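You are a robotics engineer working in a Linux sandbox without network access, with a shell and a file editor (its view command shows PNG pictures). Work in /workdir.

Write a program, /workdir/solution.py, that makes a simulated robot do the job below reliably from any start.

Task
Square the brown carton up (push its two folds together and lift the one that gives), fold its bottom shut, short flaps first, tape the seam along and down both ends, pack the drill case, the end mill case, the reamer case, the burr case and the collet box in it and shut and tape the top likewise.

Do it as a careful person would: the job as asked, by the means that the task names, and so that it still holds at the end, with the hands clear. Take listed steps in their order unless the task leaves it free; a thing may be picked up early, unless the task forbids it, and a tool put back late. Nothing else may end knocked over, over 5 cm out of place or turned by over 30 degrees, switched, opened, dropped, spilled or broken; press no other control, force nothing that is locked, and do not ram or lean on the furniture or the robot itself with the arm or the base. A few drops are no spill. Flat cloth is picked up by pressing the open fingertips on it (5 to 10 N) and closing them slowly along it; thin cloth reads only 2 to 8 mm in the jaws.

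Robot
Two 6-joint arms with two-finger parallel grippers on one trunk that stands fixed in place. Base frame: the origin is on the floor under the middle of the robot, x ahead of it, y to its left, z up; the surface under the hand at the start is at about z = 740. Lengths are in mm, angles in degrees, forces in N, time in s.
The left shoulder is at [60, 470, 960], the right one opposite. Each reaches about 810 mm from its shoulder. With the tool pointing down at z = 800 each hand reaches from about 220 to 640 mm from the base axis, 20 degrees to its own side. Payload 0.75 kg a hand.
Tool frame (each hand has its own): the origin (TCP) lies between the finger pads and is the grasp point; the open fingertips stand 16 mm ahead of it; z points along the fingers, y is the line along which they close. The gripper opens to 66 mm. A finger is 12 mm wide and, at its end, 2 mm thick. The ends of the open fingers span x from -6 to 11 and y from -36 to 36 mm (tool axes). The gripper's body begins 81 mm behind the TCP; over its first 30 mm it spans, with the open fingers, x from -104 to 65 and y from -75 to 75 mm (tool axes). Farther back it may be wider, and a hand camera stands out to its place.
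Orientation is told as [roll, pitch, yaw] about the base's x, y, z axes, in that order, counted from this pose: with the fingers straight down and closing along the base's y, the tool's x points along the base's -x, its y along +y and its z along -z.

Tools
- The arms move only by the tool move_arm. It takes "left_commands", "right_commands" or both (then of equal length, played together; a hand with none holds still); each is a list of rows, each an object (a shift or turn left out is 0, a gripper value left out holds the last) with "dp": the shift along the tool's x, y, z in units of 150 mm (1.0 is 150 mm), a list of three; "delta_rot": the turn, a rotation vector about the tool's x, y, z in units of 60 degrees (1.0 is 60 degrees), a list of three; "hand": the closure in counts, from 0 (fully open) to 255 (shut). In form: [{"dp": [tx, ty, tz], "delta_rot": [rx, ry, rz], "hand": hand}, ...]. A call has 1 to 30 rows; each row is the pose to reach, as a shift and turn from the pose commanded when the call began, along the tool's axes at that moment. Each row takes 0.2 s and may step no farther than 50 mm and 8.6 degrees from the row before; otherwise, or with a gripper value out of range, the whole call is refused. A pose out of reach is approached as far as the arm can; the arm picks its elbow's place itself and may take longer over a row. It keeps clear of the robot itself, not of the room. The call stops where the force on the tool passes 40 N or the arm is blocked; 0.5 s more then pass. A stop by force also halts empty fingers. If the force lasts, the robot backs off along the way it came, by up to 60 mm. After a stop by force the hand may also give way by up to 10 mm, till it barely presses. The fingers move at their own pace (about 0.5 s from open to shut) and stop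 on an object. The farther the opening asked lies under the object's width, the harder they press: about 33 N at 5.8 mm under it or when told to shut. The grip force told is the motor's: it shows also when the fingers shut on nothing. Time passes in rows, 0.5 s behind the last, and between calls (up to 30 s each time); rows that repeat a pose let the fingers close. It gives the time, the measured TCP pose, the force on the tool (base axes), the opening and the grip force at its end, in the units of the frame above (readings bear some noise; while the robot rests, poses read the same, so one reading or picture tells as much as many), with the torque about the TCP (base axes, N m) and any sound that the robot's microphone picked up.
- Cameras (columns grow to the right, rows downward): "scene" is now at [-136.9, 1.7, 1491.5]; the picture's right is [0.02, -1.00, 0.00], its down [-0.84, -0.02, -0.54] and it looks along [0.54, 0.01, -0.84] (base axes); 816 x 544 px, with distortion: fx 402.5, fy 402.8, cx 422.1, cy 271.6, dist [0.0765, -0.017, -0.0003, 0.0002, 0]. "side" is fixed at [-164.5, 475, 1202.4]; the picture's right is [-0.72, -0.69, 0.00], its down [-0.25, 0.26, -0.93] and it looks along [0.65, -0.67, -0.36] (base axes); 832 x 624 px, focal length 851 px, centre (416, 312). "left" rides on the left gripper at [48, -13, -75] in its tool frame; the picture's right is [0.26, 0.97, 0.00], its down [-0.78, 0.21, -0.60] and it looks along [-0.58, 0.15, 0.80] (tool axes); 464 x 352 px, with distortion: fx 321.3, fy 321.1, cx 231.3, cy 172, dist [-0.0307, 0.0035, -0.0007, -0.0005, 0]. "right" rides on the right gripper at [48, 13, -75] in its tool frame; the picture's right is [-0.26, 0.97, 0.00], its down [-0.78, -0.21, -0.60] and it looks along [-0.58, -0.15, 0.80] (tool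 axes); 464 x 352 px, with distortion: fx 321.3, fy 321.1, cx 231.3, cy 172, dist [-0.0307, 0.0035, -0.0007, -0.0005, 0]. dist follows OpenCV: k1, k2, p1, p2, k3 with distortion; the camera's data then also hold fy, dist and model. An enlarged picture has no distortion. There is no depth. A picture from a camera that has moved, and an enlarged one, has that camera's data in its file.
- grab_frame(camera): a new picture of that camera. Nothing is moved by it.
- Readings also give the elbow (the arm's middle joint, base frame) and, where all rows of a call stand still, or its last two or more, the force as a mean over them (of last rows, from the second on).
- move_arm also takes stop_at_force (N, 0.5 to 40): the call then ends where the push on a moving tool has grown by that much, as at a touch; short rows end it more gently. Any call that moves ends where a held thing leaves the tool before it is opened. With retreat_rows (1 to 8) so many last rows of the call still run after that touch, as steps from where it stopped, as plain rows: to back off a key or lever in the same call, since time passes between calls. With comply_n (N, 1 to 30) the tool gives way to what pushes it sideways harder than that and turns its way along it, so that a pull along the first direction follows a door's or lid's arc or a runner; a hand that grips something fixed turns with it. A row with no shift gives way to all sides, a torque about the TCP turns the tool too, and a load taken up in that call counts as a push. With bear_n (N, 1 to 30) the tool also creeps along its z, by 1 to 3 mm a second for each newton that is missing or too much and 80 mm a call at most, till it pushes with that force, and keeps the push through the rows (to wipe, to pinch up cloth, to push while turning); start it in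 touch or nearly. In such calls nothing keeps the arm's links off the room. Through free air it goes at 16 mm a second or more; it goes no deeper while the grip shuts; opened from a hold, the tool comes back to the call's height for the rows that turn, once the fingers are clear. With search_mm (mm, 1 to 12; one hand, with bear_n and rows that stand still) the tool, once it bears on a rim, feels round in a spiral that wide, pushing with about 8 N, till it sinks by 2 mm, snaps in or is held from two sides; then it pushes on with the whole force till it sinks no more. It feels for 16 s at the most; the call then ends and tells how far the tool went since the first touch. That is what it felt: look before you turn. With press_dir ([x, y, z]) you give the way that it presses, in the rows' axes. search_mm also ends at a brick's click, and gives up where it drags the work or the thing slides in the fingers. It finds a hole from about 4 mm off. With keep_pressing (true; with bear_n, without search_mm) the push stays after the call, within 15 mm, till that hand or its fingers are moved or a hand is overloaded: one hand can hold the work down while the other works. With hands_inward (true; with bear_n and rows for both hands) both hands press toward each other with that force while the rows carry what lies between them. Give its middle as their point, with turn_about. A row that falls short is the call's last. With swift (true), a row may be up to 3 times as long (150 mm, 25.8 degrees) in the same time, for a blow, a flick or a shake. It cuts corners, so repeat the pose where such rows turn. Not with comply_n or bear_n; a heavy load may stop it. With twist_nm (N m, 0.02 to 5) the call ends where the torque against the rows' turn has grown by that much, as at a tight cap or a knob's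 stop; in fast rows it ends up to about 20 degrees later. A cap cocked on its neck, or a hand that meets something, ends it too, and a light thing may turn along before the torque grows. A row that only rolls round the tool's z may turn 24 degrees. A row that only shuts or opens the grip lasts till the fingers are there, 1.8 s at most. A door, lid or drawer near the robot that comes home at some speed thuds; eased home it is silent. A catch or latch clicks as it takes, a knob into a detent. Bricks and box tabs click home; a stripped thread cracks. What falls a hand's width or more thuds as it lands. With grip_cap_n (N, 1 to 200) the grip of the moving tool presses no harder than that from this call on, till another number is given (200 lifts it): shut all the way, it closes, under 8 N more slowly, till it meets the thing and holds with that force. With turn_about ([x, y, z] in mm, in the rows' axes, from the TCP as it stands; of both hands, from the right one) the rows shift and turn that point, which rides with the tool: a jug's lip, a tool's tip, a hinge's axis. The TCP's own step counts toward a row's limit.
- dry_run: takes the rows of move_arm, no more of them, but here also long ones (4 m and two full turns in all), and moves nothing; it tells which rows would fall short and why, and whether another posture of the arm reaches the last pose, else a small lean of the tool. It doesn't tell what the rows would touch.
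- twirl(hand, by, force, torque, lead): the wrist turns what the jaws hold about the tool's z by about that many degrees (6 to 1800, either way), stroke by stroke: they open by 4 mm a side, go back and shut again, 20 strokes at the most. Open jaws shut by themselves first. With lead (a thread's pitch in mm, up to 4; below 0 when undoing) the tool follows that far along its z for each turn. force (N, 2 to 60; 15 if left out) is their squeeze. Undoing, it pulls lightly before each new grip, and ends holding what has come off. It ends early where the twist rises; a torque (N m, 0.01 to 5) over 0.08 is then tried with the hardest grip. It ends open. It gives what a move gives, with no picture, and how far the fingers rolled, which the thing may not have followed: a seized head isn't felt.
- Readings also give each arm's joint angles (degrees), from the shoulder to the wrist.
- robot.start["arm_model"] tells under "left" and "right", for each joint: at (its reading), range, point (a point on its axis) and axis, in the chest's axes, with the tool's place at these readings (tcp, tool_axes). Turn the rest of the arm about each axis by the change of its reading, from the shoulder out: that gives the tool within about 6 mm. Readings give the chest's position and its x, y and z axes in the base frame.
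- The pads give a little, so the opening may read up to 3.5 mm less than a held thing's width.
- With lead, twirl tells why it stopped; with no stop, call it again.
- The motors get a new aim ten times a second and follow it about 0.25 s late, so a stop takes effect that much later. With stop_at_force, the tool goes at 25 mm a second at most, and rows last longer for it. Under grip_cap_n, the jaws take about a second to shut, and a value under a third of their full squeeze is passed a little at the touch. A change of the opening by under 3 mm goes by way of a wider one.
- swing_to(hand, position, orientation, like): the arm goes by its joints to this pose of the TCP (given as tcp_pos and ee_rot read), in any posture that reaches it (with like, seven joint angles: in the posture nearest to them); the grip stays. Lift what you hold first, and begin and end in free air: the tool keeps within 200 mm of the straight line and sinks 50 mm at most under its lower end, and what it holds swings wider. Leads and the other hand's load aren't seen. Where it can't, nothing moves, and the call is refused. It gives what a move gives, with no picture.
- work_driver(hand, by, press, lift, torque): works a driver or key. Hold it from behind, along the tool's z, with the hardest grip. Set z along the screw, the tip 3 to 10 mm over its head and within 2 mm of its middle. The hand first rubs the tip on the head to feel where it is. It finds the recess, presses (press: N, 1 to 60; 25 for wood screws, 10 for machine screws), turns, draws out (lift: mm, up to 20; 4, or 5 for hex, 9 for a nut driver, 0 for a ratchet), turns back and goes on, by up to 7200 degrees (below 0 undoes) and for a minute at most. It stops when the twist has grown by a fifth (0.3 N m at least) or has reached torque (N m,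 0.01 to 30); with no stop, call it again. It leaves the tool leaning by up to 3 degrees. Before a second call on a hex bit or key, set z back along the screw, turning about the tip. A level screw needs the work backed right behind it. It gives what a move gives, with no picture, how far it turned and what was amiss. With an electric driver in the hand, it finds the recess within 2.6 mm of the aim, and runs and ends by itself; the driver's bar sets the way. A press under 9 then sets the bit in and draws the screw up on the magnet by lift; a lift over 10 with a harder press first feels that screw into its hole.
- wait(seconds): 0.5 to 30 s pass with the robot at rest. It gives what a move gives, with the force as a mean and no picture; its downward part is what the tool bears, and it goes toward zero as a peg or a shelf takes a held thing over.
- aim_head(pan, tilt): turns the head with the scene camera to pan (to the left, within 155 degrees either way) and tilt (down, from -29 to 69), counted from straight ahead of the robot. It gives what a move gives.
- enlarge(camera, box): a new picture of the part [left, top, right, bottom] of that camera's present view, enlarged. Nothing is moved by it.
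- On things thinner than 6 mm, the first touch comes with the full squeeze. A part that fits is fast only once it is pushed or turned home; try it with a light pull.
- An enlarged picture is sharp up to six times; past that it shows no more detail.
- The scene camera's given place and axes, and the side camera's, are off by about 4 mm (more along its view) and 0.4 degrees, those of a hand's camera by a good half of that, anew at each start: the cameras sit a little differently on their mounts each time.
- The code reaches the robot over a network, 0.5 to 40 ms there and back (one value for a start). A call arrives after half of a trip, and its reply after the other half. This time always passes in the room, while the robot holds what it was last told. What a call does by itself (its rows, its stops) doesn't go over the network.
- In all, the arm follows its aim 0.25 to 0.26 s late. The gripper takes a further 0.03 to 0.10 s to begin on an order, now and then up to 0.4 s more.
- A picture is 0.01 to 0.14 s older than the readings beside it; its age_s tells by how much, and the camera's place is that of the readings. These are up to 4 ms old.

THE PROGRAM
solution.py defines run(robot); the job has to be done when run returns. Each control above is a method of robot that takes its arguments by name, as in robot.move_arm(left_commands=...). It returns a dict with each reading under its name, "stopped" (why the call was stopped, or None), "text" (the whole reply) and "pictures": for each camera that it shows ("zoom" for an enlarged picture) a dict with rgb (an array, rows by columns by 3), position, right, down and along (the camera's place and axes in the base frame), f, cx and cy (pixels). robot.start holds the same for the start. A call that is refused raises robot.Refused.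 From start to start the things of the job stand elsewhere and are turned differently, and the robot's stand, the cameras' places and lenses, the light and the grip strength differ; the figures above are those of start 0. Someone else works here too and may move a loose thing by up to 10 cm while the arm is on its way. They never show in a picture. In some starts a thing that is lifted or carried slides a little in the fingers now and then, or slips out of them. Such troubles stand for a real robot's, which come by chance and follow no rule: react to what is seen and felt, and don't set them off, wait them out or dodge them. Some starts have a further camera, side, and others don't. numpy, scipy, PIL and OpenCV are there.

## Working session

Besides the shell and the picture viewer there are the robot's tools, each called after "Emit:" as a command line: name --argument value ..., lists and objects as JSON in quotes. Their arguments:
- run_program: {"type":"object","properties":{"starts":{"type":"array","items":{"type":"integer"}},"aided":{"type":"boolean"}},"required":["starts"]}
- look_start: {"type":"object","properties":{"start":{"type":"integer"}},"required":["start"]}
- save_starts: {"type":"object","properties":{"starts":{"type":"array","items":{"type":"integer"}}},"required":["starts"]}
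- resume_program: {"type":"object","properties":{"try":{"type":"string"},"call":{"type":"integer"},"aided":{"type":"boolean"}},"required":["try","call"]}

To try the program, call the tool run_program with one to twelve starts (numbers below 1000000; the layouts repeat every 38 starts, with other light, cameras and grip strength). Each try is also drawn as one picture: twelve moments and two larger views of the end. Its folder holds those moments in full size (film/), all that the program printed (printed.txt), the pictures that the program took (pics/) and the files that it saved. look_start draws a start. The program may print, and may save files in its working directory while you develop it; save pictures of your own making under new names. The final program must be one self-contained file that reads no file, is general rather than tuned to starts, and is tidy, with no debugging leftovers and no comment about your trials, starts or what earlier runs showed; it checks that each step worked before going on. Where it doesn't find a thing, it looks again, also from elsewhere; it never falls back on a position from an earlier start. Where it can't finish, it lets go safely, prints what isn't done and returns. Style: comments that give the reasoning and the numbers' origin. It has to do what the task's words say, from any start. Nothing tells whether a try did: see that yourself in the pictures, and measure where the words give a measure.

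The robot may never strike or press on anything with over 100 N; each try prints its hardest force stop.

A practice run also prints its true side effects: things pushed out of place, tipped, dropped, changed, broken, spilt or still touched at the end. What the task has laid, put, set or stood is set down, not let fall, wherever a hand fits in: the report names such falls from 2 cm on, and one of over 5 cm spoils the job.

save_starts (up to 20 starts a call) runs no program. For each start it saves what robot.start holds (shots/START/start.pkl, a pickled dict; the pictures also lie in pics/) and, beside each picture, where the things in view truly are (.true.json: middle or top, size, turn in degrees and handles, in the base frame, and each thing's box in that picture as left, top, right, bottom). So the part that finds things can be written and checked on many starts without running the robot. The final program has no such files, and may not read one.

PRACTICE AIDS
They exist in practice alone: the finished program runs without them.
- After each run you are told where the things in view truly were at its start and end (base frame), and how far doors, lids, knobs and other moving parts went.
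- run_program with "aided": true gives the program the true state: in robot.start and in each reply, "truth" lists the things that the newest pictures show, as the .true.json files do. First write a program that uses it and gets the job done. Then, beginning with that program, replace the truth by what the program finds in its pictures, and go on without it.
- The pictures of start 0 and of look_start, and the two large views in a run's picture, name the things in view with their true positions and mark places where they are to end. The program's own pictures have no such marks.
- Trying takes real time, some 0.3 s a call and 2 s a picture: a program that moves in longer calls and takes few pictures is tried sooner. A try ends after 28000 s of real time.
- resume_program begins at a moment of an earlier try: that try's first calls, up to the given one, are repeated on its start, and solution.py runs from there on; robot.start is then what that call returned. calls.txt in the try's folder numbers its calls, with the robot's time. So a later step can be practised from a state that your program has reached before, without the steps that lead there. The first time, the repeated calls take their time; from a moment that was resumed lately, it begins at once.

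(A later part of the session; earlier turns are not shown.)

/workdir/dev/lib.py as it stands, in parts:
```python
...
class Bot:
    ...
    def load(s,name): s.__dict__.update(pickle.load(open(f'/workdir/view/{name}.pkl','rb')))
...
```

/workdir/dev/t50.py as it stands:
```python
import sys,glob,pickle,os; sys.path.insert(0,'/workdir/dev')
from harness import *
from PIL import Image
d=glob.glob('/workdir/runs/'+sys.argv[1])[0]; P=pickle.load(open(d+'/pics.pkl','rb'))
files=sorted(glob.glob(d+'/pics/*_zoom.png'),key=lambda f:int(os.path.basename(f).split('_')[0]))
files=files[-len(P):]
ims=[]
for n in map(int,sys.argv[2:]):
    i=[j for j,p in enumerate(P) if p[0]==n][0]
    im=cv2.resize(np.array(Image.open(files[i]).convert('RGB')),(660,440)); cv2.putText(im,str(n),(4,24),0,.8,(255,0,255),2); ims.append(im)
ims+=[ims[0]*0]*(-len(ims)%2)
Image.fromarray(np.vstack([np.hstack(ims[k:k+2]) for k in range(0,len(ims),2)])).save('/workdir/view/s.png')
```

```bash
cd /workdir; cat src/e_paths.py
```

```text
# ---------------------------------------------------------------------------------------------
# Where the hands go on the carton

# The rim's height when the carton stands on its bottom, and when it stands on its open flaps.
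UPRIGHT, ON_FLAPS = TABLE + 98, TABLE + 172

# The carton is folded and taped where both hands reach over it, yet far enough out for the left
# gripper to fit between it and the robot's deck, and turned so that the right wrist can take the
# gun round both ends. Its long flaps' folding turns it some degrees to the left while it is empty,
# but not once it is full. It is packed where both hands reach its floor.
FOLDING = Carton(392, -105, 138, 0, ON_FLAPS, (0, 0, 0, 0))
CLOSING = Carton(400, -105, 141, 0, UPRIGHT, (0, 0, -70, -70))
PACKING = Carton(352, 0, 92, 0, UPRIGHT, (0, 0, -70, -70))

FLAT = lattice((-175, 175), (-123, 123), (0, 10), 35)       # points of the flat carton


def pressing_flat(place, height=0, push=0):
    """The open jaws on the middle of the flat carton, which is 12 mm thick there."""
    return tip_at(vec(*place[:2], TABLE + 12 + height), rot(Z, place[2] + 90) @ DOWN, -push * Z)


SLIDE = 13                                  # room for a fingertip beside each fold


def squaring(place, angle, push=0, inward=0):
    """The left hand against the flat carton's left fold and the right hand on its right one,
    which has risen on an arc by `angle` (2 when flat). They push together along the diagonal,
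    and the right one also `inward` along its wall. The carton has first been slid against the
    left. At a lean of 24 a finger's edge is nearly upright, and bears on the crease itself."""
    way, middle = heading(place[2]), vec(*place[:2], TABLE)
    fold = middle - ((LONG + SHORT) / 2 + SLIDE) * way
    wall = way * cos(angle) + Z * sin(angle)
    corner = fold + LONG * way + 3.5 * Z + SHORT * wall
    diagonal = unit(corner - fold)
    left = leaning(way, np.interp(angle, [10, 40, 90], [25, 40, 46]), -90)
    right = leaning(-way, np.interp(angle, [10, 35, 90, 135], [24, 36, 42, 28]), 90)
    return (tip_at(fold + Z, left, 0.9 * push * (diagonal @ way) * way - 3 * Z),
            tip_at(corner, right, -push * diagonal - inward * wall))


def beside_folds(place, height, push=0):
    """Both hands' fingertips `height` over the table, clear of the flat carton's folds."""
    left, right = (pose._replace(p=pose.p + (TABLE + 2 + height - tip_of(pose)[2]) * Z, push=-push * Z)
                   for pose in squaring(place, 0))
    return left, right._replace(p=right.p + 2 * SLIDE * heading(place[2]))


def holding(middle, yaw, roll, pitch, push=0, gap=0):
    """Both hands pressing on the middles of the short walls. The right fingertips are a pivot;
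    the open left jaws, which lie across at `roll` 0, turn the carton about its length. The left
    fingers point `pitch` away from the side that is uppermost at roll 0."""
    along = heading(yaw)
    jaws = rot(along, roll) @ heading(yaw - 90)
    fingers = -along * cos(pitch) - np.cross(jaws, along) * sin(pitch)
    reach = (LONG / 2 + 3 + gap) * along
    return (tip_at(middle + reach, axes(fingers, jaws), -push * along),
            tip_at(middle - reach, leaning(heading(90 + 0.45 * (yaw - 90)), 68), push * along))


def standing_up(middle, yaw, roll, push=0, gap=0):
    """A quarter turn takes the top, which lies away from the robot, down."""
    return holding(middle, yaw, roll, 22 * cos(roll), push, gap)


def turning_over(middle, yaw, roll, push=0, gap=0):
    """A half turn from roll 180 to 0. The pitch keeps the left wrist over the table and within
    its range."""
    return holding(middle, yaw, roll, np.interp(cos(roll), [-1, 1], [-42, 35]), push, gap)


def short_flap(carton, hand, inward, height, push=(0, 0)):
    """A hand, open by 56 mm, with its inner finger at a place measured from its short flap's
    crease, pushing inward and down. The other finger stays outside the wall."""
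    hinge, _, way = carton.sides[HANDS.index(hand)]
    R = leaning(way, 12, 90) @ rot(Y, -4)
    return tip_at(hinge + inward * way + (height - 3) * Z, R, push[0] * way - push[1] * Z,
                  side=np.sign(R[:, 1] @ way) * 28)


def short_flaps(carton):
    """Pairs of poses that fold the right hand's short flap and then the left one's, with the 4 N
    that a crease takes. Pushed at once, only the weaker would give, and the carton would slide.
    So the other hand backs the wall meanwhile: the left from outside with its inner finger, and
    the right, whose flap is down by then, with its outer one."""
    left, right = (partial(short_flap, carton, hand) for hand in HANDS)
    arc = [(50 * sin(angle) - 4 * cos(angle), 50 * cos(angle), (4 * cos(angle), 4 * sin(angle)))
           for angle in range(0, 106, 15)]
    pairs = [(left(-35, 85), right(-35, 85)), (left(-24, -8), right(-22, 50)), (left(-6, -8), right(-4, 50))]
    pairs += [(left(-6, -8, (max(how[2][0], 0), 0)), right(*how)) for how in arc]
    pairs += [(left(*how), right(52, -15, (0, 3))) for how in ((-20, -5), (-22, 50), (-4, 50))]
    pairs += [(left(*how), right(52, -15, (max(how[2][0], 0), 3))) for how in arc]
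    return pairs + [(left(*how), right(*how)) for how in ((46, -20, (0, 2)), (36, -36))]


def on_flap(carton, side, angle, radius, gap=0):
    """The point `gap` off the outer face of a flap at an angle, and that face's normal."""
    hinge, _, inward = carton.sides[side]
    normal = Z * sin(angle) - inward * cos(angle)
    return hinge + inward + radius * (Z * cos(angle) + inward * sin(angle)) + (2 + gap) * normal, normal


NEAR, FAR = 2, 3


def long_flaps(carton, angle, pushes=(0, 0), gap=0, beyond=0, roll=None):
    """The right fingertips on the near long flap and one open left finger on the far one. Once
    these are flat, the left hand rolls to 0, which puts a finger on each. Under flaps that are
    spread the hands come in flatter and more from the side."""
    spread = [-70, 0]
    (far, out_far), (near, out_near) = (
        on_flap(carton, side, angle, np.interp(angle, [30, 90], [58, radius]) + beyond, gap)
        for side, radius in ((FAR, 46), (NEAR, 50)))
    way = -heading(carton.yaw - np.interp(angle, spread, [60, 25]))
    left = leaning(way, 43, np.interp(angle, [0, 90], [-100, -60]) if roll is None else roll)
    right = leaning(heading(carton.yaw - np.interp(angle, spread, [52, 65])), np.interp(angle, spread, [54, 37]), 85)
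    # The fingertips pass each other by 30 to 40 mm, which keeps the hands 25 mm apart. They push
    # along their line, lest the carton turn.
    passing = np.interp(angle, [30, 90], [30, 40])
    slant = passing * cos(angle) / ((near - far) @ carton.across) * carton.along
    return (tip_at(far + 25 * carton.along, left, -pushes[0] * (out_far + slant), side=31),
            tip_at(near + (25 - passing) * carton.along, right, -pushes[1] * (out_near - slant)))


def spreading(carton, angle, pushes=(0, 0), gap=0, beyond=0):
    """The shut left fingers inside the far long flap and the open right ones inside the near
    one, which they bend outward by `angle`. Their taper keeps them off a flap that is upright."""
    poses = []
    for side, push, taper in zip((FAR, NEAR), pushes, (13, 22)):
        inside = 2 + gap + np.interp(angle, [0, 30, 90], [taper, 9, 2])
        point, normal = on_flap(carton, side, -angle, 57 + beyond, -inside)
        if side == FAR:
            R = leaning(-carton.along, 25, -90)
        else:
            R, point = leaning(-carton.across, np.interp(angle, [0, 60], [24, 5]), 180), point + 5 * carton.along
        poses.append(tip_at(point, R, push * normal))
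    return poses


# In the gun's frame: the axle of the roller, and the tool on the handle. The fingers lean
# towards the roller, so that they are near the gun's middle and clear of its roll.
ROLLER, GUN_WEIGHT = vec(141.5, -50.5, 0), 5.4
GUN_SHAPE = [((-91, -17.5, 0), (122, 20, 34)), ((69, 0, -2), (168, 125, 54))]
GUN_POINTS = np.vstack([lattice(*block(*part)[[0, -1]].T) for part in GUN_SHAPE])


def gun_grip(lean):
    return Pose(vec(-50, -17.5, -1), axes(vec(sin(lean), 0, -cos(lean)), -Y))


def on_gun(place):
    """The tool on the gun that lies at a place. A gun in line with the arm would take the wrist to
    its stop, so then the jaws turn it a little as they shut."""
    def room(pose):
        top = shifted(pose, 110 * Z)
        return min(5, margin(RIGHT, [top, pose], postures(RIGHT, top)[0][0]))

    grip = gun_grip(46)                     # once lifted, it sags till its handle meets the rail
    return max((Pose(placed(grip.p, place, GUN_HEIGHT), rot(Z, place[2] + turn) @ grip.R)
                for turn in (0, 4, -4, 8, -8, 12, -12)), key=room)


def by_handle_end(place, lean, turn):
    """The tool across the end of the handle, with either side of the gun up. Held there, the gun
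    swings through between the fingers and hangs 270 mm under them."""
    frame = gun_frame(place)
    R = axes(frame.R[:, 0] * sin(lean) - Z * cos(lean), -frame.R[:, 1])
    return Pose(vec(*carried(vec(-115, -17.5, 0), frame)[:2], TABLE + 27), rot(Z, turn) @ R)


def laying_gun(place):
    """The hanging gun is lowered on its far end and drawn back, so that it lies down on its plate.
    The pads' friction holds it up to 22 degrees off plumb, so a swing of twice that starts it the
    right way."""
    def path(turn, last):
        way = ((60, 310, -18), (190, 300, 30), (190, 245, 30), (90, 215, 20 + last / 3), (20, 165, last),
               (0, 100, last), (0, 30, last), (0, 0, last))
        return [shifted(by_handle_end(place, lean, turn), ahead * heading(place[2] + turn) + up * Z)
                for ahead, up, lean in way]

    return max((path(turn, last) for turn in (0, 12, -12) for last in (0, -15, -30)),
               key=lambda poses: min(15, *(ease(RIGHT, pose, 50, [PLATE]) for pose in poses)))


BEFORE_END = -160, 15, 282                  # where a strip is begun, for `gunning`


def gunning(carton, grip, along, height, tilt, push=(0, 0)):
    """The tool when the gun's roller is `along` the seam and `height` over the rim, and pushes
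    along and up. The handle points at the roller in the direction `tilt`: 270 is straight down."""
    frame = np.column_stack([carton.along * cos(angle) + Z * sin(angle) for angle in (tilt, tilt - 90)]
                            + [carton.across])
    lever, force = frame @ (ROLLER - grip.p), push[0] * carton.along + push[1] * Z
    return Pose(carton.rim + along * carton.along + height * Z - lever, frame @ grip.R,
                np.r_[force, np.cross(lever / 1000, force)])


def taping_margin(carton):
    """The right arm's margin on a strip. It is nearly stretched at the left end, where each degree
    that the carton is turned to the right costs it 5 mm."""
    way = [BEFORE_END, (-100, -58, 282), (-100, 14, 282), (65, 14, 208), (125, 14, 208), (125, -25, 208)]
    poses = [gunning(carton, gun_grip(54), *how) for how in way]
    return margin(RIGHT, poses, postures(RIGHT, poses[0])[0][0])


# ---------------------------------------------------------------------------------------------
# Where the hands go with the cases

# Each case lies across the carton. Its place along and across, and the height of what it rests
# on: only flat cases lie at the ends, where the short flaps have to be bent down to stay shut.
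# Then its tilt while it is put in, and the fingers' lean and place ahead of its middle: with
# these the gripper's rail, camera and mount pass the walls and flaps by 13 mm or more. The collet
# box is aimed 2.5 mm past the middle, by which the arm that brings it falls short.
Slot = namedtuple('Slot', 'along across rest tilt lean ahead')
SLOTS = {'drill case': Slot(-56, -8, 0, 26, 18, 26), 'end mill case': Slot(56, -8, 0, -26, 18, 26),
         'reamer case': Slot(0, -5, 0, 0, 12, 24), 'burr case': Slot(0, 22, 26, 0, 6, 22),
         'collet box': Slot(-2.5, -46, 26, 0, 18, 0)}

# A way to hold a case: the turn from the case's length to the way in which the fingers lean,
# that lean and one to the side, and how far they are ahead of its middle.
Grasp = namedtuple('Grasp', 'turn lean sideways ahead')


def grasps(name, packing):
    """When a case is only moved on the table, the fingers may lean until the camera nears it,
    and sideways until one is 3 mm over the table and the other 6 mm under the lid."""
    size, slot = CASES[name][1], SLOTS[name]
    turns = range(0, 360, 90 if size[0] == size[1] else 180)
    if packing:
        return [Grasp(turn, slot.lean, 0, slot.ahead) for turn in turns]
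    most = min(24, np.degrees((size[2] - 9) / (size[1] + 16)))
    return [Grasp(turn, lean, k * most, ahead) for k in (0, -0.5, 0.5, -1, 1)
            for ahead in {0, -slot.ahead, slot.ahead} for lean in range(-20, 51, 10) for turn in turns]


def in_hand(name, grasp):
    """The tool in the axes of a case whose x is the way of the lean, from its underside's middle."""
    size = CASES[name][1]
    height = max(8, size[2] - 30, 3 + (size[1] / 2 + 8) * abs(sin(grasp.sideways)))
    return tip_at(vec(grasp.ahead, 0, height), rot(X, grasp.sideways) @ leaning(X, grasp.lean))


def load_points(name, grasp):
    """Points of a held case in the tool's axes."""
    tool, (length, width, height) = in_hand(name, grasp), CASES[name][1]
    return (lattice((-length / 2, length / 2), (-width / 2, width / 2), (0, height), 20) - tool.p) @ tool.R


def on_table(name, grasp, place):
    tool, turn = in_hand(name, grasp), rot(Z, place[2] + grasp.turn)
    return Pose(vec(*place[:2], TABLE) + turn @ tool.p, turn @ tool.R)


def in_carton(name, grasp, carton, height=0, share=1):
    """The tool with a case `height` over its slot; with `share` 0, level over the middle."""
    along, across, rest, tilt = SLOTS[name][:4]
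    up = Z * cos(share * tilt) + carton.along * sin(share * tilt)
    frame = np.column_stack([-carton.across, np.cross(carton.across, up), up])
    height += rest - (DEPTH - 4) + CASES[name][1][1] / 2 * abs(sin(share * tilt))
    middle = carton.rim + share * along * carton.along + across * unit(carton.sides[0][1]) + height * Z
    tool = in_hand(name, grasp)
    return Pose(middle + frame @ tool.p, frame @ tool.R)


def drawing(hand, point, way, lean, roll):
    """The shut fingertips come down on a point and draw it along `way`, pressing with 6 N. They
    lean away from the shoulder, which lengthens the arm's reach, and follow the forearm as it
    steepens, which keeps the wrist off its singularity."""
    out = unit((point - SHOULDER[hand]) * (1, 1, 0))
    first, last = (leaning(out, angle, roll) for angle in (lean, lean + 0.2 * way @ out))
    return [tip_at(point + 70 * Z - 15 * out, first), tip_at(point + 15 * Z, first), tip_at(point, first, -6 * Z),
            tip_at(point + way, last, -6 * Z), tip_at(point + way + 15 * Z, last), tip_at(point + way + 70 * Z, last)]


def case_box(name, place, beside=0):
    size = CASES[name][1]
    return Box(vec(*place[:2], TABLE + size[2] / 2), rot(Z, place[2]), size / 2 + beside * Y)


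def footprint(name, place, beside=0):
    half = CASES[name][1] * (0.5, 0.5, 0) + beside * Y
    return placed(half * [(x, y, 0) for x in (-1, -0.66, -0.33, 0, 0.33, 0.66, 1) for y in (-1, 0, 1)], place)


def carton_boxes(carton):
    return [Box(corner + (a + b) / 2, axes(b, a), vec(4, np.linalg.norm(a), np.linalg.norm(b)) / 2)
            for corner, a, b in carton.panels()]


def hand_points(pose, opening):
    return pose.p + np.vstack([BODY, finger_points(opening)]) @ pose.R.T


def ease(hand, pose, opening, obstacles, least=4):
    """The room (mm or degrees) that a hand has at a pose with its wrist bent down: to its arm's
    limits and the wrist's singularity, where it needs `least`, and to the obstacles. Within 15 mm
    of full stretch the force reading runs wild and stops the arm, and now and then up to 30."""
    (q, _), reach = postures(hand, pose)
    spare = min(nearest_posture(hand, pose, q)[1], q[4] - 10, reach / 3 - 1)
    if spare < least:
        return spare - 100
    return min(2 * spare, 4 + reach / 5, clearance(hand_points(pose, opening), obstacles))


def lifting(hand, pose, height):
    """From a grasp straight up, and on up towards the shoulder, where the arm reaches higher."""
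    inward = unit((SHOULDER[hand] - pose.p) * (1, 1, 0))
    return [pose, shifted(pose, 45 * Z), shifted(pose, height * (Z + 0.2 * inward))]
```

```bash
cd /workdir/dev; python3 t50.py 114_start153 203 208 217 219; cat ../runs/114_start153/printed.txt | cut -c1-200; cat harness.py | head -60; cat devtail.py 2>/dev/null | head -150; ls
```

```text
"""dev only: logs truth, counts calls, saves checkpoints"""
import glob,sys,os,pickle,contextlib,traceback,time; sys.path.insert(0,'/workdir/dev')
import sol
from sol import *
np.set_printoptions(precision=1,suppress=True,linewidth=220)
class Spy:
    def __init__(s,robot,n=0,start=None):
        s.r=robot; s.n=n; s.start=start or robot.start; s.Refused=robot.Refused; s.now={}; s.truth={}; s.clock=0; s.watch=None; s.pics=[]; s.q=None
    def __getattr__(s,name):
        def f(**k):
            s.n+=1; r=getattr(s.r,name)(**k); s.clock=r.get('clock',s.clock)
            if r.get('truth') and r.get('pictures'):
                t=r['truth']; s.now={x['name']:x for x in (t['things'] if isinstance(t,dict) else t)}; s.truth.update(s.now)
            if 'left_tcp_pos' in r: s.q={h:np.delete(r[h+'_joint angles'],2) for h in HANDS}
            if name=='enlarge': s.pics.append((s.n,{a:b for a,b in r['pictures']['zoom'].items() if a!='rgb'},dict(s.now),s.q))
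            odd=[l for l in r['text'].split('\n') if 'heard' in l or 'reach' in l]
            if r.get('stopped') or any(set(l.replace(',','').split())-{'heard:','rip'} for l in odd): print(f'  [{s.n}] NOTE',' | '.join(odd)[:120],r.get('stopped') and r['stopped'][:100])
            if name=='move_arm' and s.watch: s.watch(r)
            return r
        return f
def angles(T):
    o={k.replace('brown carton ',''):v['now'] for k,v in T.items() if 'now' in v}; c=T.get('brown carton',{})
    return f"T {c.get('centre')} {c.get('yaw')} {c.get('tilt')} "+' '.join(''.join(w[0] for w in k.split())+'=%g'%v for k,v in sorted(o.items()))
def boxpose(now):
    T={k.replace('brown carton','').strip():v for k,v in now.items() if k.startswith('brown')}
    th=[T[k]['now'] for k in ('left wall','right wall') if k in T]+[180-T[k]['now'] for k in ('back wall',) if k in T]
    th=th[0] if th else 90; d=vec(cos(th),0,sin(th)); e=vec(-sin(th),0,cos(th))
    W={'front':-75*d-2*Z,'back':75*d+2*Z,'left':-100*X+2*e,'right':100*X-2*e}; P=[];Q=[]
    for k,v in T.items():
        w=k.split()
        if k=='': P.append(W['front']);Q.append(v['centre'])
        elif w[-1]=='wall': P.append(W[w[0]]);Q.append(v['centre'])
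        elif w[-1]=='flap': P.append(W[w[0]]+Y*(48 if w[0] in('front','back') else 45)*(1 if w[1]=='top' else -1));Q.append(v['pivot'])
    if len(P)<3: return None
    P=np.array(P,float);Q=np.array(Q,float); R=Rotation.align_vectors(Q-Q.mean(0),P-P.mean(0))[0].as_matrix()
    return Q.mean(0)-R@P.mean(0),R,th
def logged(fn):
    def run(robot):
        with open('log.txt','w',buffering=1) as f, contextlib.redirect_stdout(f):
            spy=Spy(robot)
            try: fn(spy)
            except Exception: traceback.print_exc(file=f)
            pickle.dump(spy.pics,open('pics.pkl','wb'))
    return run
def report(spy,job,tag):
    v=job.eyes.view(vec(420,-60,800),620); b=boxpose(spy.now); print(f'== [{spy.n}] {tag} t={spy.clock:.0f} cpu={time.process_time():.0f} heard',job.motion.heard[-60:]); job.motion.heard=''
    print('   ',angles(spy.now)[2:]); 
    if b: print('    true',b[0],'yaw %.1f'%azimuth(b[1][:,0]),'up',b[1][:,1],'th',b[2],'| seen',np.array([*job.carton[:5],*job.carton.flaps]) if job.carton else job.lying if job.lying is not None else job.flat)
def save(spy,job,i):
    r=job.motion.robot; job.motion.robot=None; pickle.dump((spy.n,i,job,spy.truth),open(f'ck{i}.pkl','wb')); job.motion.robot=r
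def staged(resume=None,last=99,hook=None,tries=2):
    @logged
    def run(spy):
        i=0
        if resume:
            spy.n,i,job,spy.truth=pickle.load(open(glob.glob('/workdir/runs/'+resume)[0],'rb')); job.motion.robot=spy; i+=1; [a.__dict__.setdefault('guessed',True) for a in job.motion.arms.values()]
        else: job=Job(spy)
        if hook: hook(spy,job)
        notes(spy,job,tries)
        for i,(words,*step) in list(enumerate(job.steps()))[i:last+1]:
__pycache__
build.py
col.py
crop.py
ds.py
ed.py
ev.py
ev2.py
fake.py
harness.py
hv.py
job.py
kin.py
l.sh
last.py
lib.py
m.sh
ortho.py
p.py
plan.py
q.py
q.sh
r.sh
sc.sh
sheet.py
simc.py
simc1.txt
simc2.txt
simc3.txt
sol.py
t1.py
t10.py
t11.py
t12.py
t2.py
t20.py
t21.py
t22.py
t23.py
t24.py
t25.py
t26.py
t27.py
t28.py
t29.py
t3.py
t30.py
t31.py
t32.py
t33.py
t34.py
t35.py
t36.py
t37.py
t38.py
t4.py
t40.py
t41.py
t42.py
t43.py
t44.py
t45.py
t46.py
t47.py
t48.py
t49.py
t5.py
t50.py
t51.py
t52.py
t53.py
t54.py
t55.py
t56.py
t57.py
t57.txt
t58.py
t59.py
t6.py
t60.py
t61.py
t7.py
t8.py
t9.py
te.py
tg.py
tg2.py
tg3.py
tgr.py
tt.py
tv.py
vis.py
x1.py
x2.py
x3.py
x4.py
zeros.pkl
```

View /workdir/view/s.png

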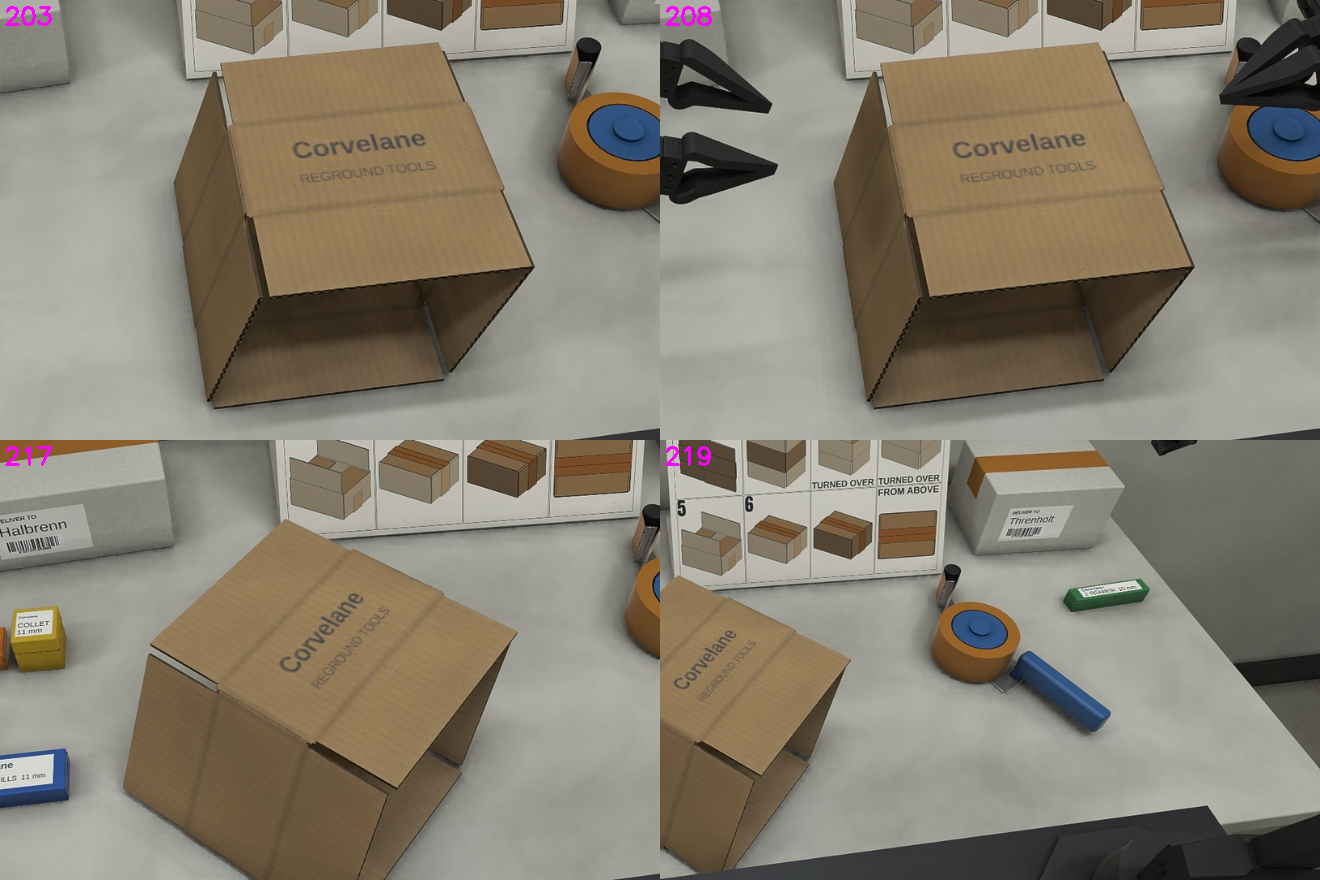

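```bash
cd /workdir/dev; sed -n 60,140p harness.py; cat ../src/b_arms.py
```

```text
        for i,(words,*step) in list(enumerate(job.steps()))[i:last+1]:
            if not job.attempt(words,*step): report(spy,job,'FAILED'); return
            report(spy,job,f'{i} {words}'); save(spy,job,i)
    return run
def peek(spy,job,tag='',width=450):
    c=job.carton; m=job.motion; job.eyes.view(c.rim,width); b=boxpose(spy.now); F=lambda v:vec(v@c.along,v@c.across,v[2])
    A=angles(spy.now).split(); A=[a for a in A if '=' in a and 'w=' not in a]
    print(f'[{spy.n}] {tag}',' '.join(A),'box',b and F(b[0]-c.rim+48*Z),b and '%.0f'%wrap(azimuth(b[1][:,0])-c.yaw,180),b and '%.0f'%np.degrees(np.arccos(min(1,abs(b[1][2,1])))),'lag',*[F(m.lag(h)) for h in HANDS],'F',*['%.0f'%np.linalg.norm(m.goal(h).push[:3]) for h in HANDS])
def stepwise(spy,job,when=lambda k:k.get('step',30)<=8):
    m=job.motion; follow=Motion.follow
    def f(self,paths,**k):
        if not when(k): return follow(self,paths,**k)
        for row in zip(*paths.values()): follow(self,{h:[p] for h,p in zip(paths,row)},**k); peek(spy,job)
    Motion.follow=f
def truegun(spy,job):
    g=spy.now.get('blue tape gun')
    if not g: return None
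    P=job.motion.pose(RIGHT); G=P.R@job.grip.R.T; C=vec(*g['centre'])
    a=unit(G@vec(-93,-17.5,0)); d=unit(vec(*g['handles'][0])-C); return C,Rotation.from_rotvec(np.cross(a,d)).as_matrix()@G
def gunlog(spy,job):
    roll=Job.roll
    def f(self,*way,**k):
        roll(self,*way,**k); c=self.carton; self.eyes.view(c.rim+way[-1][0]*c.along+60*Z,420); t=truegun(spy,job); F=lambda v:vec(v@c.along,v@c.across,v[2])
        A=' '.join(a for a in angles(spy.now).split() if 'f=' in a); b=boxpose(spy.now)
        print(f'[{spy.n}]',np.array(way[-1][:3],float),'read',np.array(self.roller()),'true',t and F(t[0]+t[1]@ROLLER-c.rim),'w',self.motion.opening(RIGHT),'box',b and F(b[0]-c.rim+48*Z))
    Job.roll=f

def griplog(spy,job):
    g=Motion.grip
    def f(self,jaws,**k):
        g(self,jaws,**k)
        if len(jaws)==2: peek(spy,job,'grip %s read %s'%(np.array(list(jaws.values())),[self.opening(h) for h in HANDS]))
    Motion.grip=f

class Enough(Exception): pass
def notes(spy,job,tries):
    """log sub-steps and troubles; give up after `tries` troubles in one step"""
    def wrapm(name):
        g=getattr(Job,name)
        if hasattr(g,'plain'): g=g.plain
        def f(self,*a):
            r=g(self,*a)
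            if name=='roll_down': print(f'  [{spy.n}] strip whole',r)
            elif name=='pick': print(f'  [{spy.n}] picked',a[0],a[1],tuple(np.round(a[2])),self.layout.cases[a[0]],'true',spy.truth.get(a[0],{}).get('centre'),'w',self.motion.opening(a[1]),'sunk %.1f'%self.sunk[2])
            elif name=='centre': print(f'  [{spy.n}] centred; off %.1f'%off_middle(self.eyes.view(self.carton.rim,400),self.carton,a[0]),spy.now.get(a[0],{}).get('centre'),spy.now.get(a[0],{}).get('tilt'))
            elif name=='draw': print(f'  [{spy.n}] DRAWN',a[0],tip_of(a[1][2]),tip_of(a[1][3]))
            elif name=='look_from_above': print(f'  [{spy.n}] ABOVE',a[0],r)
            elif name=='start_fold': print(f'  [{spy.n}] fold gave',r,a[1])
            elif name=='look_at_grip': print(f'  [{spy.n}] grip',self.grip.p,'%.0f'%np.degrees(np.arctan2(self.grip.R[0,2],-self.grip.R[2,2])))
            else: self.eyes.view(self.carton.rim,500); print(f'  [{spy.n}] {name}',angles(spy.now)[2:],'m%.0f'%taping_margin(self.carton))
            return r
        f.plain=g; setattr(Job,name,f)
    for n in ('fold_short_flaps','fold_long_flaps','roll_down','pick','look_at_grip','start_fold','centre','draw','look_from_above'): wrapm(n)
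    w=getattr(Job.withdraw,'plain',Job.withdraw); at=getattr(Job.attempt,'plain',Job.attempt); count=[0]
    def withdraw(self):
        report(spy,self,'TROUBLE') if self.eyes.white is not None else None
        count[0]+=1
        if count[0]>tries: raise Enough
        w(self)
    def attempt(self,words,step,*a):
        count[0]=0
        def traced(*a):
            try: step(*a)
            except Trouble:
                print('  at',' > '.join(f'{f.name}:{f.lineno}' for f in traceback.extract_tb(sys.exc_info()[2])[1:6])); raise
        try: return at(self,words,traced,*a)
        except Enough: return False
    withdraw.plain=w; attempt.plain=at; Job.withdraw=withdraw; Job.attempt=attempt
def sqlog(spy,job):
    m=job.motion; follow=Motion.follow
    def f(self,paths,**k):
        if k.get('step',30)>10: return follow(self,paths,**k)
        for row in zip(*paths.values()):
            follow(self,{h:[p] for h,p in zip(paths,row)},**k); job.eyes.view(vec(*job.flat[:2],780),620); b=boxpose(spy.now); c=spy.now.get('brown carton',{})
            print(f'[{spy.n}] th',b and b[2],'front',c.get('centre'),c.get('yaw'),c.get('tilt'),'tips',*[tip_of(m.pose(h)) for h in HANDS],'lag',*[m.lag(h) for h in HANDS],'F',*[np.array(m.reading[h+'_ft_force']) for h in HANDS],'%.0f'%np.linalg.norm(m.goal(RIGHT).push[:3]))
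    Motion.follow=f
def thlog(spy,job,limit=12):
    m=job.motion; follow=Motion.follow
    def f(self,paths,**k):
        if k.get('step',30)>limit: return follow(self,paths,**k)
        for row in zip(*paths.values()):


# ---------------------------------------------------------------------------------------------
# Moving

# Waist, shoulder and elbow at rest: the wrist is 500 mm over the table and out at the side, so
# the hand may turn any way there, and it hides none of the work from the head's camera.
REST = {LEFT: vec(18, -15, 100, 0, 85, 0), RIGHT: vec(-10, -15, 100, 0, 85, 0)}


def by_hand(pairs):
    """Pairs of (left pose, right pose) as each hand's path."""
    return dict(zip(HANDS, zip(*pairs)))


class Arm:
    """What has been asked of one arm, and how to ask so that it gets there."""

    def __init__(self, hand):
        self.hand = hand
        self.zero = np.zeros(6)             # true joint angles less the read ones
        self.load = (0.0, NONE)             # weight in the hand, and its middle in the tool's axes

    def restart(self, q):
        """Take the place where the arm is as its goal: at the beginning, and after a stop."""
        self.goal, self.q = chain(self.hand, q)[0], q
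        self.bias, self.drag = np.zeros(6), np.zeros(6)
        self.sent, self.guessed = self.command(self.q, NONE), True

    def command(self, q, push):
        """The pose to command so that the soft joints come to rest at q, exerting `push`."""
        self.drag = np.clip(self.drag + (q - self.q) / 0.15, -1, 1)
        self.q = q
        pose, J = chain(self.hand, q)
        weight, middle = self.load
        wrench = np.r_[push, NONE][:6] + np.r_[weight * Z, np.cross(pose.R @ middle / 1000, weight * Z)]
        give = np.degrees(J.T @ wrench / STIFFNESS)
        aim = q - self.zero - droop(q, J) + FRICTION_LAG * self.drag + self.bias + give
        return chain(self.hand, aim)[0]


class Motion:
    """Moves of one or both hands. Arguments named `paths`, `poses` or `jaws` map hands to theirs."""

    def __init__(self, robot):
        self.robot, self.reading, self.heard = robot, robot.start, ''
        self.arms = {hand: Arm(hand) for hand in HANDS}
        self.restart()

    def call(self, name, **arguments):
        try:
            reply = getattr(self.robot, name)(**arguments)
        except self.robot.Refused as refusal:
            raise Trouble(f'{name} was refused: {refusal}') from None
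        if 'left_tcp_pos' in reply:
            self.reading = reply
        self.heard += ''.join(line for line in reply['text'].splitlines() if 'heard' in line)
        return reply

    def act(self, name, **arguments):
        """A call that moves."""
        try:
            reply = self.call(name, **arguments)
            if reply['stopped'] or 'out of reach' in reply['text']:
                raise Trouble(reply['stopped'] or 'a pose was out of reach')
        except Trouble:
            self.restart()
            raise

    def restart(self):
        for hand, arm in self.arms.items():
            arm.restart(self.joints(hand))

    def joints(self, hand):
        """The true joint angles. The third of the seven readings is a dummy."""
        return np.delete(self.reading[hand + '_joint angles'], 2) + self.arms[hand].zero

    def pose(self, hand):
        return chain(hand, self.joints(hand))[0]

    def set_zero(self, hand, zero):
        arm = self.arms[hand]
        arm.q, arm.zero = arm.q + zero - arm.zero, zero
        arm.goal = chain(hand, arm.q)[0]

    def opening(self, hand):
        return self.reading[hand + '_gripper_width']

    def goal(self, hand):
        return self.arms[hand].goal

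    def lag(self, hand):
        return self.goal(hand).p - self.pose(hand).p

    def send(self, rows, jaws=None, **options):
        """Play rows of (joint angles, push), at most 30 a call and less than half a turn."""
        commands = {hand: [] for hand in rows}
        last = [self.arms[hand].sent for hand in rows]
        for row in zip(*rows.values()):
            poses = [self.arms[hand].command(*wish) for hand, wish in zip(rows, row)]
            count = max(between(a, b, 49, 8.5) for a, b in zip(last, poses))    # a row's limits
            for hand, a, b in zip(rows, last, poses):
                commands[hand] += blend(a, b, count)
            last = poses
        while any(commands.values()):
            count = 0
            for row in zip(*(commands[hand][:30] for hand in rows)):
                if count and any(np.linalg.norm(turn_between(self.arms[hand].sent.R, pose.R)) > 160
                                 for hand, pose in zip(rows, row)):
                    break
                count += 1
            arguments = {}
            for hand in rows:
                origin = self.arms[hand].sent
                grip = {'hand': round(255 * (1 - min(jaws[hand], 66) / 66))} if hand in (jaws or ()) else {}
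                arguments[hand + '_commands'] = [
                    {'dp': (origin.R.T @ (pose.p - origin.p) / 150).tolist(),
                     'delta_rot': (turn_between(origin.R, pose.R) / 60).tolist(), **grip}
                    for pose in commands[hand][:count]]
            self.act('move_arm', **arguments, **options)
            for hand in rows:
                self.arms[hand].sent, commands[hand] = commands[hand][count - 1], commands[hand][count:]

    def follow(self, paths, step=30, turn=6, jaws=None, **options):
        """Move in straight lines through lists of poses, at `step` mm and `turn` degrees a row.
        A push changes by 1.5 N a row at most, since it stands for a shift of some millimetres."""
        rows = {hand: [] for hand in paths}
        last = {hand: self.goal(hand) for hand in paths}
        q = {hand: self.arms[hand].q for hand in paths}
        for poses in zip(*paths.values()):
            count = max(max(between(last[hand], pose, step, turn),
                            int(np.linalg.norm(pose.push[:3] - last[hand].push[:3]) / 1.5) + 1)
                        for hand, pose in zip(paths, poses))
            for hand, pose in zip(paths, poses):
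                for row in blend(last[hand], pose, count):
                    following, spare = nearest_posture(hand, row, q[hand])
                    if spare < 0 or np.abs(following - q[hand]).max() > 40:
                        raise Trouble(f'the {hand} hand cannot reach {np.round(row.p)}')
                    q[hand] = following
                    rows[hand].append((following, row.push))
                last[hand] = pose
        for hand in paths:
            self.arms[hand].goal = last[hand]
        self.send(rows, jaws, **options)

    def move(self, hand, *poses, jaw=None, **options):
        self.follow({hand: poses}, jaws=None if jaw is None else {hand: jaw}, **options)

    def both(self, *pairs, **options):
        self.follow(by_hand(pairs), **options)

    def grip(self, jaws, **options):
        self.follow({hand: [self.goal(hand)] * 2 for hand in jaws}, jaws=jaws, **options)

    def pinch(self, jaws, force):
        """Set the jaws on card, which springs in them; the robot may take that for a loss and stop."""
        for _ in range(3):
            try:
                return self.grip(jaws, grip_cap_n=force)
            except Trouble as trouble:
                if 'left the tool' not in str(trouble):
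                    raise

    def bend(self, poses, angles, pushes):
        """Take both hands through the pairs poses(angle, pushes) against a resistance that is not
        known. A hand that trails lacks as much push as its joints have given, and gets most of it."""
        for angle in angles:
            for _ in range(3):
                pair = poses(angle, pushes)
                self.both(pair, step=8)
                trails, gives = [], []
                for hand, pose in zip(HANDS, pair):
                    lever = unit(pose.push) @ chain(hand, self.arms[hand].q)[1][:3]
                    trails.append(self.lag(hand) @ unit(pose.push))
                    gives.append(1000 * np.sum(lever ** 2 / STIFFNESS))
                pushes = np.clip(pushes + 0.7 * np.divide(trails, np.maximum(gives, 1.5)), 1, 18)
                if max(trails) < 6:
                    break
        return pushes

    def trim(self, *hands):
        """In free air: take what the joints now miss their goal by into all later commands."""
        for hand in hands:
            arm = self.arms[hand]
            arm.bias = arm.bias + arm.q - self.joints(hand)

    def glide(self, routes, jaws=None):
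        """Move by the joints through lists of joint angles; the hand that is done first waits."""
        rows = {}
        for hand, route in routes.items():
            q, rows[hand] = self.arms[hand].q, []
            for target in route:
                poses = [chain(hand, q + k * (target - q))[0] for k in np.linspace(0, 1, 9)]
                count = max(int(np.abs(target - q).max() / 8) + 1,
                            *(between(a, b, 40 / 8, 7.5 / 8) for a, b in zip(poses, poses[1:])))
                rows[hand] += [(angles, NONE) for angles in np.linspace(q, target, count + 1)[1:]]
                q = target
        count = max(map(len, rows.values()))
        for hand, row in rows.items():
            row += row[-1:] * (count - len(row))
            self.arms[hand].goal = chain(hand, row[-1][0])[0]
        self.send(rows, jaws)
        for hand in routes:
            if np.abs(self.joints(hand) - self.arms[hand].q).max() > 25:
                self.restart()
                raise Trouble(f'the {hand} arm took another posture than the one asked for')

    def folded(self, hand):
        """The arm drawn back and up in its own plane."""
        q = self.arms[hand].q
        return np.r_[q[0], REST[hand][1:3], q[3:]]

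    def rest(self, *hands, jaws=None):
        """Draw the arms back to their rest, leaving the wrists as they are."""
        self.glide({hand: [self.folded(hand), np.r_[REST[hand][:3], self.arms[hand].q[3:]]]
                    for hand in hands}, jaws)

    def swing(self, hand, q):
        """swing_to takes the wrist through its singularity. It also names a pose outright, whereas
        rows count from the last command, which after a stop is only guessed."""
        arm = self.arms[hand]
        arm.bias, arm.guessed = np.zeros(6), False
        arm.goal, arm.sent = chain(hand, q)[0], arm.command(q, NONE)
        turn = Rotation.from_matrix(arm.sent.R @ DOWN.T).as_euler('xyz', degrees=True)
        self.act('swing_to', hand=hand, position=arm.sent.p.tolist(), orientation=turn.tolist(),
                 like=np.insert(q, 2, 0).tolist())

    def travel(self, targets, jaws=None):
        """Go to joint angles by way of the rest, where the wrist has room to turn."""
        def resting(hand, bend):
            q = self.arms[hand].q
            return np.r_[REST[hand][:3], q[3], bend, q[5]]

        bends = {hand: self.arms[hand].q[4] for hand in targets}
        routes = {hand: [self.folded(hand), resting(hand, np.copysign(max(abs(bend), 30), bend))]
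                  for hand, bend in bends.items()}
        swings = [hand for hand in targets if bends[hand] * targets[hand][4] < 0 or self.arms[hand].guessed]
        if swings:
            self.glide({hand: [route[0], resting(hand, np.copysign(30, bends[hand]))]
                        for hand, route in routes.items()}, jaws)
            for hand in swings:
                self.swing(hand, resting(hand, np.copysign(30, targets[hand][4])))
            routes = {hand: [] for hand in targets}
        for hand, target in targets.items():
            arm = REST[hand][:3]
            routes[hand] += [np.r_[arm, target[3:]], np.r_[target[0], arm[1:], target[3:]], target]
        self.glide(routes, jaws)

    def begin(self, paths, jaws=None):
        """Travel to the first poses of paths, in the postures that can follow them best."""
        targets = {}
        for hand, poses in paths.items():
            options = [(margin(hand, poses, q), q) for q in postures(hand, poses[0])[0]]
            spare, targets[hand] = max(options, key=lambda option: min(option[0], 12) + (option[1][4] > 0))
            if spare < 0:
                raise Trouble(f'the {hand} hand cannot work at {np.round(poses[-1].p)}')
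        self.travel(targets, jaws)
        self.trim(*paths)

    def settle(self, *hands):
        """In free air: take up what the joints miss their goal by."""
        self.trim(*hands)
        self.follow({hand: [self.goal(hand)] for hand in hands})

    def lift(self, hand, by, **options):
        self.move(hand, shifted(self.goal(hand), by), **options)

    def back_out(self, hand):
        """From wherever a hand is: back along its fingers, unless the robot's deck is behind it,
        and up as far as it reaches."""
        pose = self.goal(hand)
        back = shifted(pose, -20 * pose.R[:, 2])
        if clearance(carried(BODY, back), [PLATE]) < 10:
            back = shifted(pose, 20 * Z + 3 * X)
        rise = max(0, TABLE + 210 - tip_of(back)[2])
        for share in (1, 0.6, 0.3):
            path = [Pose(pose.p, pose.R), *lifting(hand, back, max(45, share * rise))]
            if margin(hand, path, self.arms[hand].q) > 0 and postures(hand, path[-1])[1] > 25:
                self.move(hand, *path, step=15)
                break
        self.rest(hand)
```

```bash
cd /workdir/dev; cat ../runs/114_start161/log.txt | cut -c1-200 | grep -v "^    " | sed -n 1,40p;  python3 - <<EOF
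import pickle
from harness import *
P=pickle.load(open('../runs/114_start161/pics.pkl','rb'))
print([p[0] for p in P if 440<p[0]<490])
last=None
for p in P:
    t=[v for k,v in p[2].items() if 'reamer' in k]
    s=[(x['name'],x['centre'],x.get('yaw')) for x in t]
    if s and s!=last: print(p[0],s); last=s
EOF
```

```text
== [50] 0 look over the table t=116 cpu=7 heard 
  at clear_table:1955 > improve:1940 > f:101 > pick:1867 > check_held:1875
Trying to make room: the burr case is not squarely in the jaws (0.0 mm).
== [67] TROUBLE t=144 cpu=11 heard 
  [87] picked collet box left (np.int64(90), np.int64(-20), np.int64(0), np.int64(0)) [483.    3.2  88.9   0. ] true [478.0, 7.0, 764.0] w 44.4 sunk -1.4
  [104] picked end mill case left (np.float64(0.0), np.float64(-10.0), np.float64(0.0), np.float64(0.0)) [365.8 -49.5 164.2   0. ] true [363.0, -45.0, 752.0] w 39.9 sunk -1.4
  [125] picked drill case right (np.float64(0.0), np.float64(0.0), np.float64(0.0), np.float64(0.0)) [ 378.4 -157.4   13.1    0. ] true [381.0, -153.0, 751.0] w 44.7 sunk -2.7
  [143] picked reamer case right (np.float64(180.0), np.float64(-10.0), np.float64(0.0), np.float64(0.0)) [ 574.4 -152.5   65.4    0. ] true [576.0, -154.0, 753.0] w 25.3 sunk -2.2
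  [161] picked reamer case left (np.float64(180.0), np.float64(30.0), np.float64(0.0), np.float64(0.0)) [401.2  -2.9  91.1   0. ] true [399.0, -1.0, 753.0] w 25.5 sunk -2.5
== [170] 1 make room t=334 cpu=32 heard 
  [219] fold gave True 6.5
== [227] 2 square the carton up t=476 cpu=37 heard 
== [243] 3 stand it bottom up t=512 cpu=39 heard 
  [268] NOTE  stopped in row 2 (right hand): the held thing left the tool; the commanded pose is now the measured 
  [276] fold_short_flaps [334.0, -159.0, 864.0] -41.0 90 bbf=-1.4 fbf=-0.2 ftf=0.3 rbf=105.1 rw=87.3 m21
  [301] fold_long_flaps [345.0, -160.0, 864.0] -36.0 90 bbf=90.4 bw=92.3 fbf=90.4 ftf=-0.5 lbf=94.3 ltf=0 lw=87.7 rbf=93.6 rw=87.7 m20
  [315] grip [-58.4 -17.5  -2.2] 55
  [356] strip whole True
  [358] NOTE heard: snap None
== [377] 4 fold and tape its bottom t=763 cpu=57 heard eard: ripheard: ripheard: ripheard: ripheard: ripheard: snap
== [395] 5 turn it over t=811 cpu=61 heard 
== [416] 6 spread its flaps t=850 cpu=65 heard 
  [428] picked drill case right (np.int64(0), np.int64(18), np.int64(0), np.int64(26)) [ 287.5 -677.    86.1    0. ] true [289.0, -669.0, 751.0] w 44.7 sunk -0.1
== [438] 7 pack the drill case t=888 cpu=68 heard 
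  [450] picked end mill case left (np.int64(0), np.int64(18), np.int64(0), np.int64(26)) [332.5 190.   -1.1   0. ] true [330.0, 196.0, 752.0] w 39.8 sunk -0.8
== [460] 8 pack the end mill case t=921 cpu=71 heard 
  [466] ABOVE reamer case None
  at pack:1967 > lay_flat:1927 > locate:1776 > look_at_case:1758 > search:1175
Trying to pack the reamer case: the reamer case was not found.
== [484] TROUBLE t=939 cpu=76 heard 
  [494] ABOVE reamer case None
  at pack:1967 > lay_flat:1927 > locate:1776 > look_at_case:1758 > search:1175
Trying to pack the reamer case: the reamer case was not found.
== [512] TROUBLE t=961 cpu=81 heard 
  [522] ABOVE reamer case None
  at pack:1967 > lay_flat:1927 > locate:1776 > look_at_case:1758 > search:1175
Trying to pack the reamer case: the reamer case was not found.
== [540] TROUBLE t=982 cpu=86 heard 
  [550] ABOVE reamer case None
  at pack:1967 > lay_flat:1927 > locate:1776 > look_at_case:1758 > search:1175
[441, 444, 451, 459, 460, 461, 462, 463, 465, 467, 468, 469, 470, 471, 474, 475, 476, 479, 480, 481, 484, 489]
4 [('reamer case', [576.0, -154.0, 753.0], -114.0)]
151 [('reamer case', [399.0, -1.0, 753.0], -89.0)]
169 [('reamer case', [556.0, 73.0, 753.0], -89.0)]
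```

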